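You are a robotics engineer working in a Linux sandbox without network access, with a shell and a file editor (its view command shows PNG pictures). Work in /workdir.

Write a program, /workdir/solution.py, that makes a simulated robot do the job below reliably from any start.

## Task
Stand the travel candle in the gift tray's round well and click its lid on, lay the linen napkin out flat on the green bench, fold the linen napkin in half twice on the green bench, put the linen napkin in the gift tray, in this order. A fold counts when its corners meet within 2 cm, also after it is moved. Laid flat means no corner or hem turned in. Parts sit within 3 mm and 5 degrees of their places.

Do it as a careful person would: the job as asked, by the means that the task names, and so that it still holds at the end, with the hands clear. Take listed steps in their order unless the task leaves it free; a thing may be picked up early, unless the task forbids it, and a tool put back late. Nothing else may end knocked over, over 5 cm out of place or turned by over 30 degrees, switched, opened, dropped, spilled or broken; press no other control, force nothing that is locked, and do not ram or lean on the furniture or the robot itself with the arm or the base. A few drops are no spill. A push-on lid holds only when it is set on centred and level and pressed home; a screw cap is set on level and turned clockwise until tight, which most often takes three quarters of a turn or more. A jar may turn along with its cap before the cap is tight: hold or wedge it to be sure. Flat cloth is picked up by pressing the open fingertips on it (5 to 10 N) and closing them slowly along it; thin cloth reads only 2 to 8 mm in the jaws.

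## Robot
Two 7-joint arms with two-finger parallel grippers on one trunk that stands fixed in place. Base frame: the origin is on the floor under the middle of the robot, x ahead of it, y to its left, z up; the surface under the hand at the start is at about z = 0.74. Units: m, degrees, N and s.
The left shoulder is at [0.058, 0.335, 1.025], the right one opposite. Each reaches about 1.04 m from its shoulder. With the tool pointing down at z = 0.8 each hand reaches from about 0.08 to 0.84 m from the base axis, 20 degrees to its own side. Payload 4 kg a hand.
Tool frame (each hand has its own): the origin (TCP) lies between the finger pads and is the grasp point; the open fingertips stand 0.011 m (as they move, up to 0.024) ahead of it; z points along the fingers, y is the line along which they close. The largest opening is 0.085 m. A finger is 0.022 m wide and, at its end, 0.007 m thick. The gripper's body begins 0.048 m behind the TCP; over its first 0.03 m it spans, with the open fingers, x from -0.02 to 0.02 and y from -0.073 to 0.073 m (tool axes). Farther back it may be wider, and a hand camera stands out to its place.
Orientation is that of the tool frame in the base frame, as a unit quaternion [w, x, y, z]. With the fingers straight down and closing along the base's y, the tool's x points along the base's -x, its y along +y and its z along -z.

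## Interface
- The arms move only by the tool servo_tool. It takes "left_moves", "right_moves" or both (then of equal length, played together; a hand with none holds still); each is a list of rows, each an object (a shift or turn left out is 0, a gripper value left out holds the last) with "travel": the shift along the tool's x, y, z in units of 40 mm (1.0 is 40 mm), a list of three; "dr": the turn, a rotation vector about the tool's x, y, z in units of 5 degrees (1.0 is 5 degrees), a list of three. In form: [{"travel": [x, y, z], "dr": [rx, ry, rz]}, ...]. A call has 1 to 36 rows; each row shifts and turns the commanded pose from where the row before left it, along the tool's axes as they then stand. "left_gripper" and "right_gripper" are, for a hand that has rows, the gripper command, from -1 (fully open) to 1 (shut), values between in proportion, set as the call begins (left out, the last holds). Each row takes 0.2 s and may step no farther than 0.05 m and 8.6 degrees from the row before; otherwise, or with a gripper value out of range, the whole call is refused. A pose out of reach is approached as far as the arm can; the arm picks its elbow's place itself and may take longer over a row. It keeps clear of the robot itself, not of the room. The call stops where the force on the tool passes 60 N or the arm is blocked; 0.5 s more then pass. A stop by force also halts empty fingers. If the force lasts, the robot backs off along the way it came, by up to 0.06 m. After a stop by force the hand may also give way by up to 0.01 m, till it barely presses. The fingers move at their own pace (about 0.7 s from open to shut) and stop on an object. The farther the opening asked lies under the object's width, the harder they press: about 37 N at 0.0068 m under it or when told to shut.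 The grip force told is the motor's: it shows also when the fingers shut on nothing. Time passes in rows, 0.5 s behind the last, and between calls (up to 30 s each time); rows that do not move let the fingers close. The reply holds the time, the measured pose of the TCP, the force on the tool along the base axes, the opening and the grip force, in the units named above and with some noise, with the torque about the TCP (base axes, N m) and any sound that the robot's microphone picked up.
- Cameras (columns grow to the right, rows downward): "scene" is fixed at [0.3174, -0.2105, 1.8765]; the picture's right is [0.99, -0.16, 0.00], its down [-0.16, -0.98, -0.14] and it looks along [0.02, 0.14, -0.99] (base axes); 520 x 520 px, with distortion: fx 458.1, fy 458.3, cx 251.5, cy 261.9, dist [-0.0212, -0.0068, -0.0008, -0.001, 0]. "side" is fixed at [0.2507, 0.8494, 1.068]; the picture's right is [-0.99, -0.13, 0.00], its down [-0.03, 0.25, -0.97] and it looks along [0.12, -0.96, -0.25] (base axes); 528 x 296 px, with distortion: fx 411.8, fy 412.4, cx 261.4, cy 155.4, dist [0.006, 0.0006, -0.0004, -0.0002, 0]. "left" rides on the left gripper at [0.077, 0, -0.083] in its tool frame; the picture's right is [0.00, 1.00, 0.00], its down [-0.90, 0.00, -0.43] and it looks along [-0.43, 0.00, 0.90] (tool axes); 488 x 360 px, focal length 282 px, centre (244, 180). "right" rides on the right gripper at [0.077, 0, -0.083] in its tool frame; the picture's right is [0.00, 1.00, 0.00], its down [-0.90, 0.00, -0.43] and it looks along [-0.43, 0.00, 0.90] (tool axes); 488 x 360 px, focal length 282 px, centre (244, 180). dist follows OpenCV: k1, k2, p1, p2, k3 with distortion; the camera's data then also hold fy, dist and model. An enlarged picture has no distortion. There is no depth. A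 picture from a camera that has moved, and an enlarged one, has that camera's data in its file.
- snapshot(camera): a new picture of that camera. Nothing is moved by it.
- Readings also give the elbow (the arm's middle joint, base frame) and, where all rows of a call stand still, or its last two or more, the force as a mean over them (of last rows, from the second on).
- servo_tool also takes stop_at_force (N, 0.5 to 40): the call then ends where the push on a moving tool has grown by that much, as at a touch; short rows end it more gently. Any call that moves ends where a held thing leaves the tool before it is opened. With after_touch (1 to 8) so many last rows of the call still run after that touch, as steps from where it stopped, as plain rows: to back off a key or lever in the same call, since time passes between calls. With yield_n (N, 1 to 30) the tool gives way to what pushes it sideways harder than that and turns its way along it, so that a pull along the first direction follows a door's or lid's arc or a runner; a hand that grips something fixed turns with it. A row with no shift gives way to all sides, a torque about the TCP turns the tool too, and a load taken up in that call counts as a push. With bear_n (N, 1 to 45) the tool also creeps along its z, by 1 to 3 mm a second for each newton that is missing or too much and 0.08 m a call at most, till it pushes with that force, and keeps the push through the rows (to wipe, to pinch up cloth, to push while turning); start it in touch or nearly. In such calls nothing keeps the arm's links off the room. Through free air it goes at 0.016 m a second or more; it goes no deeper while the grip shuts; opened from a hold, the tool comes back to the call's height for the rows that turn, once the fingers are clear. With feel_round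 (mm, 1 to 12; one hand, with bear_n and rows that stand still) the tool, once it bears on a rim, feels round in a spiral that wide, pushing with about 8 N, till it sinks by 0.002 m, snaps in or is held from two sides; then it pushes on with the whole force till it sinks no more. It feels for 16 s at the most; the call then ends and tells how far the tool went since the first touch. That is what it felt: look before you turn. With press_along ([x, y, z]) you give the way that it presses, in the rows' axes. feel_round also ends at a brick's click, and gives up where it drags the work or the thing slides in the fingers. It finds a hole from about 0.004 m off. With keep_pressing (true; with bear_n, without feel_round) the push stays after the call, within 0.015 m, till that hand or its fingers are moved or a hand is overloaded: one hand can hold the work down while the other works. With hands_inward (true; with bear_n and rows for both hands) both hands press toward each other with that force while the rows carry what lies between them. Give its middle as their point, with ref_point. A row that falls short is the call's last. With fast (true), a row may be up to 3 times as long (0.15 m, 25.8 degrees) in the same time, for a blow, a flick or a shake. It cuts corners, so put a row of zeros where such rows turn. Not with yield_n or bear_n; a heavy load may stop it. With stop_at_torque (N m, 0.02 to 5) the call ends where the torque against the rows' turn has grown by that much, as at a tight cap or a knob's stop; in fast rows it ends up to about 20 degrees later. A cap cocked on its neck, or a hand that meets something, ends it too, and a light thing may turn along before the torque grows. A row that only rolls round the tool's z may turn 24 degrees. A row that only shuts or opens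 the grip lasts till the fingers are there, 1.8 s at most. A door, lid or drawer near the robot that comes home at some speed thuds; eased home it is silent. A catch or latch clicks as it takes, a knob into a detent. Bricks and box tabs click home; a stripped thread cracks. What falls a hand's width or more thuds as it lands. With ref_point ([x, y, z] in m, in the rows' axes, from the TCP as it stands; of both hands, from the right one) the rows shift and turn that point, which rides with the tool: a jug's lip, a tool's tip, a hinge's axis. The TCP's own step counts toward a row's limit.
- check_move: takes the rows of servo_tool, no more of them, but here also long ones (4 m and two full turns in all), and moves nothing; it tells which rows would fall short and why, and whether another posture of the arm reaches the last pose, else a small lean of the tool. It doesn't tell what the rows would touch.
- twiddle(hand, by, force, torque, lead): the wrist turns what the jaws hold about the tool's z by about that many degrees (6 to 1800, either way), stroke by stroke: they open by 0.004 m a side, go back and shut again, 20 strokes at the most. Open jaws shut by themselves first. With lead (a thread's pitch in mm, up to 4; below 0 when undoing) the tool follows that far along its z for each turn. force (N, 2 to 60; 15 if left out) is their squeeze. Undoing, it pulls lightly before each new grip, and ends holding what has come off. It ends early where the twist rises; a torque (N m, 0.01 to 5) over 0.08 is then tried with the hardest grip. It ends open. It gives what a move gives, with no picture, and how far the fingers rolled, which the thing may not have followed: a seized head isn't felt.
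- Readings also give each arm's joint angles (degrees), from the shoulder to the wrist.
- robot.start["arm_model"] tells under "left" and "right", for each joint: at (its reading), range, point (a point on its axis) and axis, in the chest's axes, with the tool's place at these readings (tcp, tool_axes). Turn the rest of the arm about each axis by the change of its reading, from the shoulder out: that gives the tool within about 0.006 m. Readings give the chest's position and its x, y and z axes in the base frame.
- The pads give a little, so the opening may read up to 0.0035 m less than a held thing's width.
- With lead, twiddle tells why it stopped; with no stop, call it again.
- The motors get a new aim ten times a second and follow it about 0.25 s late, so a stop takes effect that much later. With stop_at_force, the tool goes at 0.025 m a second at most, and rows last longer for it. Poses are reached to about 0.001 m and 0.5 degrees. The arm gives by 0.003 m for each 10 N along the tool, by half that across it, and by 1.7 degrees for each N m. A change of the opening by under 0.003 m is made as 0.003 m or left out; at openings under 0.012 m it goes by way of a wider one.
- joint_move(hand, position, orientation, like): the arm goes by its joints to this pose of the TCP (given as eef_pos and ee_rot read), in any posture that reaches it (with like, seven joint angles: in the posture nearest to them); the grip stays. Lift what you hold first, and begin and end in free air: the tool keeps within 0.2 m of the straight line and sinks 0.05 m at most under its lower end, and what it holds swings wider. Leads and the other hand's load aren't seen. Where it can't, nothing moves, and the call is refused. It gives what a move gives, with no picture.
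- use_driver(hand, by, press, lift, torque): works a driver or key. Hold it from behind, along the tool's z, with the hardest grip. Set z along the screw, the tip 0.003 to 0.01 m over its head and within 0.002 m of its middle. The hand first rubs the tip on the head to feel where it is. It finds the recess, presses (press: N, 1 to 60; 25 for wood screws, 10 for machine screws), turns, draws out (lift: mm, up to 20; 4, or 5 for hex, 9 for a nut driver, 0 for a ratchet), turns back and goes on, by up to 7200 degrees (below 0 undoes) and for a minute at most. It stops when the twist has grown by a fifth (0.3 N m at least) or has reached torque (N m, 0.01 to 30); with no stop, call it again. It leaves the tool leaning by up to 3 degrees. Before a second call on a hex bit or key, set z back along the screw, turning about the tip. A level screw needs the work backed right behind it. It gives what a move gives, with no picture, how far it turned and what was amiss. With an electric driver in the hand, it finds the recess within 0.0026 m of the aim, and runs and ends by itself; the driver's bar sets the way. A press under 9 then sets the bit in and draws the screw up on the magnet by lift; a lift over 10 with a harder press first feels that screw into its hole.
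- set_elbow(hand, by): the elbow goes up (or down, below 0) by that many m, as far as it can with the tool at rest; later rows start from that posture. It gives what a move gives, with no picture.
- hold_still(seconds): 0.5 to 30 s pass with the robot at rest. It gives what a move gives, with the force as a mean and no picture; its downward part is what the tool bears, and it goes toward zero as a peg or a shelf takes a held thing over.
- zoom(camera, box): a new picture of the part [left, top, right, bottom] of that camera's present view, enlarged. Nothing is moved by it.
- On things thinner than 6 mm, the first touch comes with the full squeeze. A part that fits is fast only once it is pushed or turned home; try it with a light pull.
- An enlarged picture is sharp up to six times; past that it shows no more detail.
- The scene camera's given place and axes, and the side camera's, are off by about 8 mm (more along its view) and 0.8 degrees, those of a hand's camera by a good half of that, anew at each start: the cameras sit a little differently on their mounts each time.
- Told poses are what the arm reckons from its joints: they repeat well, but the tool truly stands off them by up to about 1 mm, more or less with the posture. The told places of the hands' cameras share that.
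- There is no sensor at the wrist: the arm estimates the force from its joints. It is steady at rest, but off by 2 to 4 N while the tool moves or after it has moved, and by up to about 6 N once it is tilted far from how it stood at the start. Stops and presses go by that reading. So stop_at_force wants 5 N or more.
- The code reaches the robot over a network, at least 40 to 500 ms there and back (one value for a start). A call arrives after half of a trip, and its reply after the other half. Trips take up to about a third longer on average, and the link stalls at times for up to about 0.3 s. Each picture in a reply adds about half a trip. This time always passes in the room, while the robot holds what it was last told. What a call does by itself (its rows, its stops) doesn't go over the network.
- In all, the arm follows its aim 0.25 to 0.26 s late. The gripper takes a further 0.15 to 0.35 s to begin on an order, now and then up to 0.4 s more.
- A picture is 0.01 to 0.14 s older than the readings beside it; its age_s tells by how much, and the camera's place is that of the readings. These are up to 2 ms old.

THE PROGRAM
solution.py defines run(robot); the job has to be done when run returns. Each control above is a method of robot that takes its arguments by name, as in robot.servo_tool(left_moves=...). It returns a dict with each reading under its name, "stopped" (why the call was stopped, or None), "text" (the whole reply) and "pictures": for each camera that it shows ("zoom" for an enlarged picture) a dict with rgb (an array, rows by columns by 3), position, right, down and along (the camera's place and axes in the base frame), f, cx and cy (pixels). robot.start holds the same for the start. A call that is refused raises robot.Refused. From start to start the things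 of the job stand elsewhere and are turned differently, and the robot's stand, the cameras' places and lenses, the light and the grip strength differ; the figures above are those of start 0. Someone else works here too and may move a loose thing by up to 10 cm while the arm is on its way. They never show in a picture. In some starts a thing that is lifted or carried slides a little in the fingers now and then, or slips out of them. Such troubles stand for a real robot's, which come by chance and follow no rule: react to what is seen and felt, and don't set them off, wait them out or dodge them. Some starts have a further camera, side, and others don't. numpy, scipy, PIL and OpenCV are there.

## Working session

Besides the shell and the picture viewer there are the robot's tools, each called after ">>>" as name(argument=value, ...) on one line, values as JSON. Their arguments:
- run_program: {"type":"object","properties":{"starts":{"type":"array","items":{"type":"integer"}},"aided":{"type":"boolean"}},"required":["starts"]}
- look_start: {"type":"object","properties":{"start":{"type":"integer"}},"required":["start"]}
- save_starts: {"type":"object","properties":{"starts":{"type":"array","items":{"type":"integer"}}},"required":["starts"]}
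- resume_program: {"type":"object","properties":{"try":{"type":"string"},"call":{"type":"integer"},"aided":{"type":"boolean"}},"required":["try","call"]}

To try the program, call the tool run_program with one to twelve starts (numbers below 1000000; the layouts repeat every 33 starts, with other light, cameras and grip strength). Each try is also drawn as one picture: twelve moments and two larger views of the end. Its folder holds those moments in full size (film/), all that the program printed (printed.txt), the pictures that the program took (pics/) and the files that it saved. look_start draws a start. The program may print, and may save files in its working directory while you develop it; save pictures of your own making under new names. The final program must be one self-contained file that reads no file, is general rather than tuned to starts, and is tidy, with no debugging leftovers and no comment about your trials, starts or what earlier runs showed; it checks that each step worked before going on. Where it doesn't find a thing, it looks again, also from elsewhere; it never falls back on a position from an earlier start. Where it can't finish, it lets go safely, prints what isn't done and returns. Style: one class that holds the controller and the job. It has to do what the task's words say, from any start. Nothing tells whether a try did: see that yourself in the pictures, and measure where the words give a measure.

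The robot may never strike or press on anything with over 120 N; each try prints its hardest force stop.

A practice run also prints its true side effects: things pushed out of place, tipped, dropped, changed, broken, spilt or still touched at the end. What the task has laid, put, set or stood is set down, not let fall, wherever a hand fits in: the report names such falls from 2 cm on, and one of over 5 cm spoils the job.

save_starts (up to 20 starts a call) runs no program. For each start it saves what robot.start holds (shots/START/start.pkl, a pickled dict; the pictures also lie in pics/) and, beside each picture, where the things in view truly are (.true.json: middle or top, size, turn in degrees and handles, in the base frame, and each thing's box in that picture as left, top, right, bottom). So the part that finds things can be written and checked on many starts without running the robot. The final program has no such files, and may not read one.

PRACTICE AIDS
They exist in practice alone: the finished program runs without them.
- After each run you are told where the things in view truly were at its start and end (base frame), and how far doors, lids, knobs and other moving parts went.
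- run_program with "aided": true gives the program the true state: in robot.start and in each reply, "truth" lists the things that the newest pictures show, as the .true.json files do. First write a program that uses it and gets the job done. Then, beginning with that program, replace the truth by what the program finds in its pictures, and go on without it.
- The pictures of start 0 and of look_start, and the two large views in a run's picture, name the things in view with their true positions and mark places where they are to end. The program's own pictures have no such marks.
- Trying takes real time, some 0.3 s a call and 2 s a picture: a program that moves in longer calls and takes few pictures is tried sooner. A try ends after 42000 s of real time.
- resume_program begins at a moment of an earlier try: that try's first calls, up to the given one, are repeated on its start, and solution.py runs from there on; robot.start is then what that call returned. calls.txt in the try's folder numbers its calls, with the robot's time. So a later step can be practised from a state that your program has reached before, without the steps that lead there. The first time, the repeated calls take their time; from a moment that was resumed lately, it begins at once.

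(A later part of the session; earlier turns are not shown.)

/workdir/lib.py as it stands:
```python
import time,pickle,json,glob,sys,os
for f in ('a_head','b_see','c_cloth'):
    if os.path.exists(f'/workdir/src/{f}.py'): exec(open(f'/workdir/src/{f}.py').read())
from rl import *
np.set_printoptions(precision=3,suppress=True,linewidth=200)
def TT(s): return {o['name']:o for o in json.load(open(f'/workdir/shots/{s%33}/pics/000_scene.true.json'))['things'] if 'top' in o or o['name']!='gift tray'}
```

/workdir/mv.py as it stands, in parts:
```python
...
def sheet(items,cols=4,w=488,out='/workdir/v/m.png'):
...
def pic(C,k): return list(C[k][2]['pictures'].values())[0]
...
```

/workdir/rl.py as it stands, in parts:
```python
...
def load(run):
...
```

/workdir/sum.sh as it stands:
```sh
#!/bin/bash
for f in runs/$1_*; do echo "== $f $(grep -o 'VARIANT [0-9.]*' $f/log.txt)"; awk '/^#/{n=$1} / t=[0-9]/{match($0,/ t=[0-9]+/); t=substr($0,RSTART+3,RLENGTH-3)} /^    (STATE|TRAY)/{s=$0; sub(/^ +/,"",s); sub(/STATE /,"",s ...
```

```bash
cd /workdir && for f in runs/028_*; do echo "== $f $(grep -o 'VARIANT [0-9.]*' $f/log.txt)"; awk '/^#/{n=$1} / t=[0-9]/{match($0,/ t=[0-9]+/); t=substr($0,RSTART+3,RLENGTH-3)} /^    (STATE|TRAY)/{s=$0; sub(/^ +/,"",s); sub(/STATE /,"",s); sub(/ a0\.[0-9]+/,"",s); last=s; if(show||/TRAY/){printf "%s{%s} ",n,s}; show=0} /^    FLAT/{printf "\n  FLAT@%s ",t; show=1} /^    W lifted/{printf "W%s/%s ",$3,$4} /^    GRIP/{printf "%s ",$2; show=1} /^    CANDLE/{printf "c-%s ",$2} /^    FIX/{printf "unfold "} /^    (Trace|Runt)/{print} END{print "end",t}' $f/log.txt | sed 's/, /,/g'; done; grep MINUTES runs/028_start895/log.txt | tail -1
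```

```text
== runs/028_start826 VARIANT 0.458

  FLAT@894 W2.0/2.0 #424{[174,341] h8 0.5 top10 [5,6]} G2 #454{[180,183] h17 0.27 top20 [27,41,6,15,26,41] T14} end 1336
== runs/028_start830 VARIANT 0.36

  FLAT@505 W2.0/2.0 #225{[172,337] h7 0.51 top13 [7,2]} G1 W2.4/3.2 #274{[187,202] h38 0.29 top19 [18,64,55,46,38,8]} unfold 
  FLAT@910 W2.0/2.0 #388{[174,338] h10 0.5 top19 [18,4]} G2 W2.4/3.6 #437{[173,174] h14 0.26 top16 [2,5,7,6,9,4] T10} #467{TRAY [170,175] h12 0.25 top23 [1,6,5,6,5,2] T10 True 0.0 1134.5} c-ok end 1144
== runs/028_start851 VARIANT 0.306

  FLAT@415 W1.9/1.9 #207{[172,339] h7 0.5 top7 [3,4]} G1 W2.8/4.0 #258{[175,201] h26 0.28 top18 [38,41,2,3,39,42]} unfold 
  FLAT@836 W1.9/1.9 #395{[175,336] h9 0.5 top13 [2,3]} G2 W2.5/3.1 #444{[172,177] h25 0.25 top21 [15,10,11,11,12,3] T12} unfold 
  FLAT@1263 W1.9/1.9 #596{[173,342] h8 0.51 top9 [2,8]} G1 #626{[188,300] h86 0.39 top36 [24,30]} end 1373
== runs/028_start858 VARIANT 0.258

  FLAT@445 W2.1/2.1 #218{[173,339] h7 0.52 top7 [5,2]} G2 W2.9/3.6 #267{[174,175] h13 0.26 top18 [10,14,3,4,8,11] T10} #299{TRAY [170,172] h6 0.27 top20 [4,7,2,2,4,6] T10 True 0.0 660.7} c-ok unfold 
  FLAT@872 W2.1/2.1 #399{[173,339] h7 0.52 top10 [2,6]} G1 W2.9/3.2 #452{[171,173] h8 0.26 top17 [15,13,12,4,6,6] T8} #484{TRAY [168,171] h5 0.27 top19 [7,7,7,3,7,7] T8 True 0.0 1108.4} c-ok end 1116
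== runs/028_start862 VARIANT 0.208

  FLAT@689 W2.0/2.0 #272{[174,344] h10 0.52 top11 [6,5]} G1 W2.4/3.2 #324{[172,174] h12 0.26 top18 [5,6,6,11,10,2] T9} #354{TRAY [171,173] h8 0.26 top24 [4,5,4,9,8,2] T6 True 0.0 964.9} c-ok end 977
== runs/028_start866 VARIANT 0.258

  FLAT@559 W2.0/2.0 #247{[172,338] h8 0.51 top10 [2,2]} G1 W3.5/3.3 #296{[171,172] h8 0.26 top18 [13,6,4,15,16,3] T8} #326{TRAY [169,172] h13 0.26 top20 [4,5,3,6,5,3] T5 True 0.0 776.1} c-ok unfold 
  FLAT@971 W2.0/2.0 #429{[173,342] h10 0.51 top14 [9,10]} G2 W3.3/3.3 #478{[171,171] h11 0.26 top18 [6,5,13,2,10,10] T9} #508{TRAY [171,179] h21 0.26 top21 [3,4,14,2,12,10] T8 True 0.0 1188.7} c-ok end 1196
== runs/028_start870 VARIANT 0.208

  FLAT@331 W1.9/1.9 #170{[172,341] h11 0.51 top15 [4,9]} G2 #189{[178,340] h21 0.5 top17 [4,7]} 
  FLAT@486 W1.9/1.9 #243{[172,343] h8 0.51 top9 [4,6]} G1 W2.3/3.0 #297{[174,175] h22 0.26 top24 [14,9,3,16,16,8] T12} #329{TRAY [171,174] h23 0.26 top31 [8,9,2,6,8,7] T10 True 0.0 726.6} c-ok unfold 
  FLAT@1031 W1.9/1.9 #471{[173,339] h8 0.51 top7 [3,2]} G2 #503{[157,191] h26 0.25 top37 [55,51,76,18,67,49] T35} end 1306
== runs/028_start871 VARIANT 0.258

  FLAT@541 W2.0/2.0 #238{[173,342] h10 0.52 top7 [7,5]} G2 W2.8/3.2 #289{[171,185] h17 0.27 top22 [10,29,2,22,12,30] T9} unfold end 1316
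== runs/028_start889 VARIANT 0.208

  FLAT@558 W2.0/2.0 #282{[172,339] h8 0.5 top10 [2,4]} G2 #312{[171,178] h17 0.25 top34 [65,11,4,56,61,7] T23} 
  FLAT@1048 W2.0/2.0 #507{[171,341] h9 0.5 top13 [15,2]} G1 #524{[178,339] h17 0.49 top17 [15,2]} G2 #543{[185,337] h27 0.48 top26 [15,1]} end 1316
== runs/028_start893 VARIANT 0.208

  FLAT@369 W1.9/1.9 #193{[172,340] h7 0.5 top7 [6,5]} G2 W2.4/3.6 #247{[171,173] h11 0.26 top18 [13,3,2,15,14,2] T8} #279{TRAY [170,176] h9 0.26 top20 [5,3,2,7,5,2] T7 True 0.0 596.9} c-ok unfold 
  FLAT@1233 W1.9/1.9 #573{[173,339] h8 0.51 top9 [7,8]} G1 W2.4/3.2 #629{[173,173] h7 0.26 top17 [8,6,2,13,9,5] T9} #659{TRAY [172,175] h19 0.26 top20 [3,3,1,6,4,2] T8 True 0.0 1471.3} c-ok end 1478
== runs/028_start895 VARIANT 0.21

  FLAT@417 W2.0/2.0 #203{[172,340] h7 0.52 top8 [7,4]} G1 W3.2/3.5 #259{[173,175] h10 0.26 top17 [18,6,6,18,17,2] T8} #289{TRAY [170,173] h5 0.26 top19 [7,5,6,5,4,2] T7 True 0.0 655.3} c-ok unfold 
  FLAT@990 W2.0/2.0 #437{[172,336] h9 0.51 top15 [2,12]} G2 #469{[173,181] h26 0.26 top34 [4,9,34,12,38,27] T16} 
  FLAT@1298 W2.0/2.0 #566{[172,341] h9 0.51 top12 [5,14]} G1 #583{[176,338] h15 0.5 top14 [5,14]} G2 W2.9/3.5 #637{[173,176] h14 0.27 top19 [13,11,8,13,14,6] T10} #669{TRAY [172,174] h9 0.26 top22 [10,8,6,3,8,6] T6 True 0.0 1568.5} c-ok end 1576
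== runs/028_start903 VARIANT 0.208

  FLAT@705 W1.9/1.9 #303{[171,340] h5 0.5 top7 [5,2]} G2 W2.4/3.2 #356{[173,174] h10 0.26 top18 [13,12,13,3,5,2] T9} #388{TRAY [171,171] h10 0.27 top19 [9,7,6,2,5,3] T9 True 0.0 975.5} c-ok end 987
    MINUTES 52.0203
```

```bash
cd /workdir && sed -i "s/if st and l.startswith('    W lifted')/if st and l.startswith(('    W ','    GRIP','    TAUT'))/" an31.py && python an31.py 028 free pass0A pass1B pass2C | grep -v '^$' | awk '/^    (W|GRIP|TAUT)/{sub(/^ +/,""); printf "%s; ",$0; nl=1; next} {if(nl)print ""; nl=0; print}' | cut -c1-190
```

```text
826 424 t 920 STATE [174, 341] h8 a0.056 0.5 top10 [5, 6]
GRIP G2; W 2.3/36; W 12.5/23; 
826 454 STATE    gap  41 x  -15  -17    9   24  y    6    1   -4   -5  z  2  0  3  0 [180, 183] h17 a0.030 0.27 top20
830 225 t 540 STATE [172, 337] h7 a0.056 0.51 top13 [7, 2]
GRIP G1; W 2.4/39; W 3.2/10; TAUT 0.0694 0.0729 [-1.7, -0.9, 1.1] [2.5, -1.6, 1.3]; W lifted 2.4 3.2; 
830 250 free     len  102  123  160  139  y  -31  -22    8   -3  x  -23    9   16   19
830 254 pass0A   gap  62 x   15   10  -19   -5  y  -24  -18   28   15  z  0  0  1  0 
830 257 free     len  104  124  160  141  y  -32  -20   13   -0  x  -21   11   17   21
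830 261 pass1B   gap  64 x   16   10  -19   -5  y  -25  -18   28   14  z  0  0  1  0 
830 267 pass2C   gap  64 x   19   14  -24   -8  y  -23  -17   24   15  z  0  0  0  0 
830 274 STATE    gap  64 x   20   14  -24   -9  y  -22  -16   24   15  z  0  0  0  0 [187, 202] h38 a0.032 0.29 top19
830 388 t 943 STATE [174, 338] h10 a0.056 0.5 top19 [18, 4]
GRIP G2; W 2.4/39; W 3.6/32; TAUT 0.058 0.0613 [-2.1, -0.2, 1.5] [2.4, -0.6, -0.4]; W lifted 2.4 3.6; 
830 413 free     len  118  128  128  117  y  -26  -23  -35  -32  x    7    8    8   31
830 417 pass0A   gap   5 x    1    0   -1   -1  y   -1   -2    3   -1  z  2  1  0  0 
830 420 free     len  117  126  128  120  y  -36  -34  -36  -33  x   -5   -2    1   27
830 424 pass1B   gap   5 x    1    0   -1   -1  y   -1   -2    3    0  z  2  1  1  0 
830 430 pass2C   gap   9 x    4    1   -2   -3  y   -3   -2    3    2  z  2  1  1  0 
830 437 STATE    gap   9 x    4    0   -3   -2  y   -2   -2    3    2  z  2  1  1  0 [173, 174] h14 a0.028 0.26 top16
851 207 t 446 STATE [172, 339] h7 a0.056 0.5 top7 [3, 4]
GRIP G1; W 2.8/29; W 4.0/11; TAUT 0.0707 0.0735 [-3.0, 0.5, -1.0] [0.2, -0.4, 0.0]; W lifted 2.8 4.0; 
851 234 free     len  109  114  150  145  y  -33  -31   -4   -3  x   -9   -8   -2   -1
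851 238 pass0A   gap  40 x   10   10  -11  -10  y  -17  -17   17   18  z  1  0  1  0 
851 241 free     len  110  114  149  145  y  -31  -29   -2   -2  x   -4   -2    3    4
851 245 pass1B   gap  40 x    9    8  -10   -9  y  -19  -16   16   18  z  0  0  1  0 
851 251 pass2C   gap  42 x   13   12  -12  -11  y  -18  -15   15   17  z  0  0  1  0 
851 258 STATE    gap  42 x   13   12  -12  -11  y  -18  -15   15   17  z  0  0  1  0 [175, 201] h26 a0.031 0.28 top18
851 395 t 866 STATE [175, 336] h9 a0.056 0.5 top13 [2, 3]
GRIP G2; W 2.5/41; W 3.1/41; TAUT 0.0578 0.0603 [-0.6, -0.2, -1.7] [0.1, -0.8, -1.9]; W lifted 2.5 3.1; 
851 420 free     len  109  118  115  110  y  -36  -36  -44  -36  x  -18  -18  -13  -10
851 424 pass0A   gap  13 x   -2   -5   -1    7  y   -1    0   -2    3  z  5  4  4  2 
851 427 free     len  109  118  114  111  y  -37  -38  -45  -35  x   -7   -5   -3    4
851 431 pass1B   gap  13 x   -3   -6    2    7  y    0    0   -4    3  z  4  3  5  1 
851 437 pass2C   gap  16 x   -2   -6    3    4  y   -2    0   -7    8  z  2  1  4  0 
851 444 STATE    gap  15 x   -3   -5    3    5  y    1   -0   -7    7  z  4  2  6  0 [172, 177] h25 a0.028 0.25 top21
851 596 t 1292 STATE [173, 342] h8 a0.057 0.51 top9 [2, 8]
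GRIP G1; W 3.7/10; W 1.9/41; 
851 626 STATE    gap 271 x   41  -55  -37   51  y -130  106  130 -107  z  2  1  2  0 [188, 300] h86 a0.042 0.39 top36
858 218 t 476 STATE [173, 339] h7 a0.056 0.52 top7 [5, 2]
GRIP G2; W 2.9/31; W 3.6/25; TAUT 0.0568 0.0626 [-1.8, 1.8, 0.1] [3.1, -0.5, -0.8]; W lifted 2.9 3.6; 
858 243 free     len  126  131  127  120  y  -27  -33  -36  -38  x  -22   -6   -3   -2
858 247 pass0A   gap  11 x   -4   -6    4    6  y    2    0    0   -2  z  2  1  0  0 
858 250 free     len  127  130  126  120  y  -27  -34  -37  -38  x  -18   -7   -3   -2
858 254 pass1B   gap   9 x   -4   -5    4    5  y    0   -1    1    0  z  3  2  0  0 
858 260 pass2C   gap  13 x   -3   -5    4    5  y   -3   -4    2    5  z  3  2  1  0 
858 267 STATE    gap  14 x   -4   -6    4    6  y   -2   -4    1    4  z  3  2  1  0 [174, 175] h13 a0.029 0.26 top18
858 399 t 903 STATE [173, 339] h7 a0.056 0.52 top10 [2, 6]
GRIP G1; W 2.9/24; W 3.2/28; TAUT 0.0702 0.0738 [-2.8, 2.9, 0.3] [3.4, -0.3, -1.2]; W lifted 2.9 3.2; 
858 428 free     len  113  122  121  117  y  -20  -22  -20  -18  x  -32  -18    5    8
858 432 pass0A   gap  14 x   -2   -4   -4    9  y    1   -2    4   -3  z  5  0  0  0 
858 435 free     len  115  122  122  117  y  -20  -20  -19  -16  x  -24  -11    2    1
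858 439 pass1B   gap  15 x   -2   -4   -4   10  y    1   -1    3   -3  z  6  0  0  0 
858 445 pass2C   gap  14 x   -2   -4   -5   10  y    0   -2    2   -1  z  5  0  0  0 
858 452 STATE    gap  15 x   -2   -4   -5   10  y    1   -2    3   -2  z  5  0  0  0 [171, 173] h8 a0.028 0.26 top17
862 272 t 729 STATE [174, 344] h10 a0.056 0.52 top11 [6, 5]
GRIP G1; W 2.4/34; W 3.6/34; TAUT 0.0697 0.0696 [-2.7, -1.4, 1.0] [2.4, -0.8, -2.0]; W lifted 2.4 3.2; 
862 297 free     len  119  120  128  127  y  -26  -25  -27  -23  x  -29  -24  -19  -16
862 302 pass0A   gap   7 x   -1    2   -1   -1  y   -2   -3    1    3  z  2  1  1  0 
862 305 free     len  120  121  130  130  y  -25  -24  -24  -19  x  -22  -19  -15  -11
862 310 pass1B   gap   7 x   -1    2   -1   -1  y   -2   -3    2    4  z  2  1  1  0 
862 317 pass2C   gap  12 x    1    2   -1   -2  y   -5   -4    2    7  z  2  1  1  0 
862 324 STATE    gap  11 x    1    2   -1   -1  y   -5   -4    2    7  z  2  1  1  0 [172, 174] h12 a0.028 0.26 top18
866 247 t 591 STATE [172, 338] h8 a0.056 0.51 top10 [2, 2]
GRIP G1; W 3.5/14; W 3.3/42; TAUT 0.07 0.0715 [-4.6, -1.6, 2.0] [0.4, -1.5, 0.5]; W lifted 3.5 3.3; 
866 272 free     len  122  131  136  132  y  -21  -18  -15  -16  x   -6    1    2    9
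866 276 pass0A   gap  18 x   -2   -5   -4   10  y    0    1    5   -7  z  3  1  0  1 
866 279 free     len  123  130  135  134  y  -17  -16  -13   -8  x   -2    5    6   10
866 283 pass1B   gap  14 x   -1   -4   -2    8  y    0    1    4   -6  z  3  1  0  1 
866 289 pass2C   gap  15 x   -2   -4   -4   10  y   -1    0    3   -3  z  3  1  0  1 
866 296 STATE    gap  16 x   -2   -5   -4   10  y   -1    1    3   -3  z  4  2  0  1 [171, 172] h8 a0.028 0.26 top18
866 429 t 1005 STATE [173, 342] h10 a0.056 0.51 top14 [9, 10]
GRIP G2; W 3.3/17; W 3.3/36; TAUT 0.0578 0.0632 [-2.0, -0.1, 2.9] [1.6, -1.4, 1.0]; W lifted 3.3 3.3; 
866 454 free     len  116  122  116  119  y  -24  -32  -35  -34  x  -35  -15  -12  -11
866 458 pass0A   gap  13 x   -1   -2    1    2  y    3   -1    1   -4  z 11  1  0  0 
866 461 free     len  117  120  119  119  y  -28  -36  -39  -38  x  -30  -11   -9   -8
866 465 pass1B   gap  15 x   -1   -1    0    2  y    4   -1    1   -5  z 11  1  0  0 
866 471 pass2C   gap  13 x   -1   -2   -1    3  y    4   -1    1   -3  z 10  1  0  0 
866 478 STATE    gap  13 x   -2   -2   -1    4  y    4   -1    1   -3  z 10  1  0  0 [171, 171] h11 a0.028 0.26 top18
870 170 t 367 STATE [172, 341] h11 a0.056 0.51 top15 [4, 9]
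GRIP G2; W 1.5/22; 
870 189 STATE    gap 340 x  -12  -13   15    9  y  169  165 -169 -165  z  0  0  0  0 [178, 340] h21 a0.054 0.5 top17
870 243 t 525 STATE [172, 343] h8 a0.056 0.51 top9 [4, 6]
GRIP G1; W 2.3/21; W 3.0/19; TAUT 0.07 0.0736 [-2.8, -0.1, -1.6] [1.3, -0.3, 0.2]; W lifted 2.3 3.0; 
870 270 free     len  128  133  135  131  y   -7   -7  -11   -4  x  -20  -19  -16   -3
870 275 pass0A   gap  16 x   -3   -5   -4   11  y   -2   -1    6   -2  z  2  2  1  0 
870 278 free     len  127  133  133  131  y  -10   -9  -12   -5  x  -25  -26  -26  -14
870 283 pass1B   gap  16 x   -3   -5   -4   11  y   -2   -1    5   -3  z  2  2  1  0 
870 290 pass2C   gap  16 x   -1   -4   -5   10  y   -5   -4    6    4  z  2  1  1  0 
870 297 STATE    gap  16 x   -1   -4   -5   11  y   -4   -4    4    2  z  2  2  1  0 [174, 175] h22 a0.029 0.26 top24
870 471 t 1067 STATE [173, 339] h8 a0.056 0.51 top7 [3, 2]
GRIP G2; W 3.0/18; W 1.9/12; 
870 503 STATE    gap  76 x  -10  -28    0   36  y   -9   -6   41  -26  z  0  1  5  3 [157, 191] h26 a0.027 0.25 top37
871 238 t 586 STATE [173, 342] h10 a0.056 0.52 top7 [7, 5]
GRIP G2; W 2.8/20; W 3.2/18; TAUT 0.0578 0.0624 [-2.1, -1.6, -0.7] [2.0, -0.9, -1.2]; W lifted 2.8 3.2; 
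871 265 free     len  118  147  126  124  y  -31  -20  -26  -32  x  -32  -34   -1    1
871 269 pass0A   gap  32 x   -0  -19   10   10  y   -4    8    1   -6  z  0  0  1  0 
871 272 free     len  118  147  124  123  y  -31  -24  -25  -29  x  -17  -15   13   15
871 276 pass1B   gap  33 x   -1  -19   10   10  y   -3   10   -1   -5  z  0  0  1  0 
871 282 pass2C   gap  30 x    1  -20   10    9  y   -5    4    2   -1  z  0  0  1  0 
871 289 STATE    gap  30 x    0  -20   10    9  y   -6    5    2   -1  z  0  0  1  0 [171, 185] h17 a0.029 0.27 top22
889 282 t 598 STATE [172, 339] h8 a0.056 0.5 top10 [2, 4]
GRIP G2; W 2.5/34; W 8.4/28; 
889 312 STATE    gap  65 x  -15  -12  -11   40  y  -12   -9   -2   22  z  0  0  0  0 [171, 178] h17 a0.029 0.25 top34
889 507 t 1089 STATE [171, 341] h9 a0.056 0.5 top13 [15, 2]
GRIP G1; W 1.7/34; 
889 524 STATE    gap 339 x   -1   -2    1    3  y  167  165 -172 -160  z  0  0  4 13 [178, 339] h17 a0.054 0.49 top17
889 524 t 1121 STATE [178, 339] h17 a0.054 0.49 top17 [15, 2]
GRIP G2; W 2.0/20; 
889 543 STATE    gap 337 x   -6   -7    6    7  y  166  165 -171 -159  z  0  0  4 13 [185, 337] h27 a0.052 0.48 top26
893 193 t 398 STATE [172, 340] h7 a0.056 0.5 top7 [6, 5]
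GRIP G2; W 2.4/33; W 3.6/33; TAUT 0.058 0.063 [-1.4, 0.3, 0.8] [2.1, 2.5, -2.5]; W lifted 2.4 3.6; 
893 220 free     len  127  128  129  118  y  -28  -30  -36  -30  x  -29  -25  -12  -14
893 225 pass0A   gap  16 x   -5   -3   -2   11  y   -1   -2    2    1  z  1  1  0  0 
893 228 free     len  128  129  131  121  y  -29  -33  -36  -29  x  -30  -20   -4   -7
893 233 pass1B   gap  16 x   -5   -3   -2   11  y    0   -1    0    1  z  1  1  0  0 
893 240 pass2C   gap  16 x   -4   -2   -2    9  y   -3   -3   -2    7  z  2  1  0  0 
893 247 STATE    gap  15 x   -5   -3   -2    9  y   -2   -3   -2    6  z  1  1  0  0 [171, 173] h11 a0.028 0.26 top18
893 573 t 1273 STATE [173, 339] h8 a0.056 0.51 top9 [7, 8]
GRIP G1; W 2.4/33; W 3.2/25; TAUT 0.0704 0.0738 [-0.7, -0.2, 1.5] [2.0, 2.1, -2.3]; W lifted 2.4 3.2; 
893 602 free     len  119  120  123  116  y  -17  -14  -17   -9  x  -17  -18  -16  -15
893 607 pass0A   gap  17 x   -7   -2   -1    9  y   -1    1    4   -4  z  8  7  6  4 
893 610 free     len  118  119  122  117  y  -18  -15  -16  -10  x  -11  -11  -10   -9
893 615 pass1B   gap  13 x   -5   -1   -0    7  y   -1    2    2   -3  z 10  8  7  6 
893 622 pass2C   gap  12 x   -5   -2   -1    6  y   -1    1   -1    0  z  7  6  5  2 
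893 629 STATE    gap  13 x   -5   -1   -0    7  y   -1    2   -1   -1  z  8  6  5  2 [173, 173] h7 a0.029 0.26 top17
895 203 t 448 STATE [172, 340] h7 a0.056 0.52 top8 [7, 4]
GRIP G1; W 3.2/13; W 3.5/21; TAUT 0.0706 0.0723 [-1.7, -0.1, 1.7] [2.8, 1.1, -1.2]; W lifted 3.2 3.5; 
895 232 free     len  120  122  120  110  y  -27  -25  -29  -23  x  -16  -17   10    7
895 237 pass0A   gap  19 x   -6   -4   -3   13  y    0    0   -4    2  z  1  0  0  0 
895 240 free     len  120  122  121  116  y  -27  -25  -30  -15  x  -15  -16    3    0
895 245 pass1B   gap  19 x   -6   -5   -3   13  y   -1    1   -4    4  z  1  0  0  0 
895 252 pass2C   gap  19 x   -6   -4   -1   10  y   -2   -1   -6    8  z  1  0  0  0 
895 259 STATE    gap  18 x   -5   -4   -1   10  y   -2   -1   -6    8  z  1  0  0  0 [173, 175] h10 a0.029 0.26 top17
895 437 t 1032 STATE [172, 336] h9 a0.055 0.51 top15 [2, 12]
GRIP G2; W 2.3/14; W 7.2/21; 
895 469 STATE    gap  38 x  -10  -14   -2   24  y   -1    1    3   -4  z  1  1  0  3 [173, 181] h26 a0.028 0.26 top34
895 566 t 1328 STATE [172, 341] h9 a0.056 0.51 top12 [5, 14]
GRIP G1; W 1.7/21; 
895 583 STATE    gap 339 x   -3   -7    5    4  y  168  166 -171 -162  z  3  0  0 11 [176, 338] h15 a0.054 0.5 top14
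895 583 t 1360 STATE [176, 338] h15 a0.054 0.5 top14 [5, 14]
GRIP G2; W 2.9/18; W 3.5/21; TAUT 0.0557 0.0611 [-4.9, -1.1, 1.5] [5.3, 2.0, -0.7]; W lifted 2.9 3.5; 
895 610 free     len  123  130  133  114  y  -34  -38  -35  -35  x  -30  -20  -13   13
895 615 pass0A   gap  14 x    0   -4   -5    8  y   -2   -2    4   -1  z  5  0  1  0 
895 618 free     len  121  130  133  116  y  -40  -40  -38  -39  x  -24  -13   -7    7
895 623 pass1B   gap  13 x    1   -4   -5    8  y   -2   -2    4    0  z  6  0  1  0 
895 630 pass2C   gap  14 x    2   -4   -6    7  y   -5   -4    3    6  z  5  0  1  0 
895 637 STATE    gap  14 x    2   -4   -6    8  y   -5   -4    3    6  z  6  0  1  0 [173, 176] h14 a0.029 0.27 top19
903 303 t 743 STATE [171, 340] h5 a0.057 0.5 top7 [5, 2]
GRIP G2; W 2.4/30; W 3.2/38; TAUT 0.0591 0.0634 [-3.4, -0.9, 1.5] [2.2, -0.2, 0.7]; W lifted 2.4 3.2; 
903 329 free     len  118  119  122  117  y  -24  -37  -42  -40  x  -25  -18  -13   -7
903 334 pass0A   gap  12 x   -1   -3   -4    7  y    4    2    1   -6  z  4  3  2  0 
903 337 free     len  116  120  122  117  y  -30  -37  -42  -40  x  -14  -12   -9    3
903 342 pass1B   gap  12 x   -1   -3   -4    7  y    4    2    1   -6  z  4  3  2  0 
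903 349 pass2C   gap  12 x   -1   -3   -4    7  y    3    1   -1   -4  z  4  3  2  0 
903 356 STATE    gap  13 x   -2   -3   -4    8  y    4    1   -0   -4  z  4  3  2  0 [173, 174] h10 a0.028 0.26 top18
```

```bash
cd /workdir && python - <<'EOF'
from cv import *
import glob,re
bad=[];good=[]
for d in sorted(glob.glob('runs/028_*')):
    run=d[5:]; C=load(run); L=open(d+'/log.txt').read().split('\n'); cur=None
    for l in L:
        m=re.match(r'#(\d+) ',l)
        if m: n=int(m[1])
        if l.startswith('    GRIP'): cur={'g':l.split()[1],'W':[]}
        if cur is None: continue
        if l.startswith('    W ') and 'lifted' not in l: cur['W'].append(l.split()[1])
        if l.startswith('    MARK') and l.split()[1] in('tent','level'): cur[l.split()[1]]=n
        if l.startswith('    STATE'):
            if 'tent' in cur:
                g=max(eval(l[l.rindex('['):l.rindex(']')+1]) or [99]); ims=[pic(C,cur[k])['rgb'][40:330,60:428] if k in cur else np.zeros((290,368,3),np.uint8) for k in ('tent','level')]
                im=np.hstack(ims); im=np.clip(im*(240/np.percentile(im,99.5)),0,255).astype(np.uint8)
                (good if g<=20 else bad).append((f"{run[-3:]}#{cur['tent']} {cur['g']} {' '.join(cur['W'][:2])} g{g}",im))
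            cur=None
pickle.dump((bad,good),open('ds/t28.pkl','wb'))
sheet(bad+good[:7],3,620)
EOF
```

```text
(no output)
```

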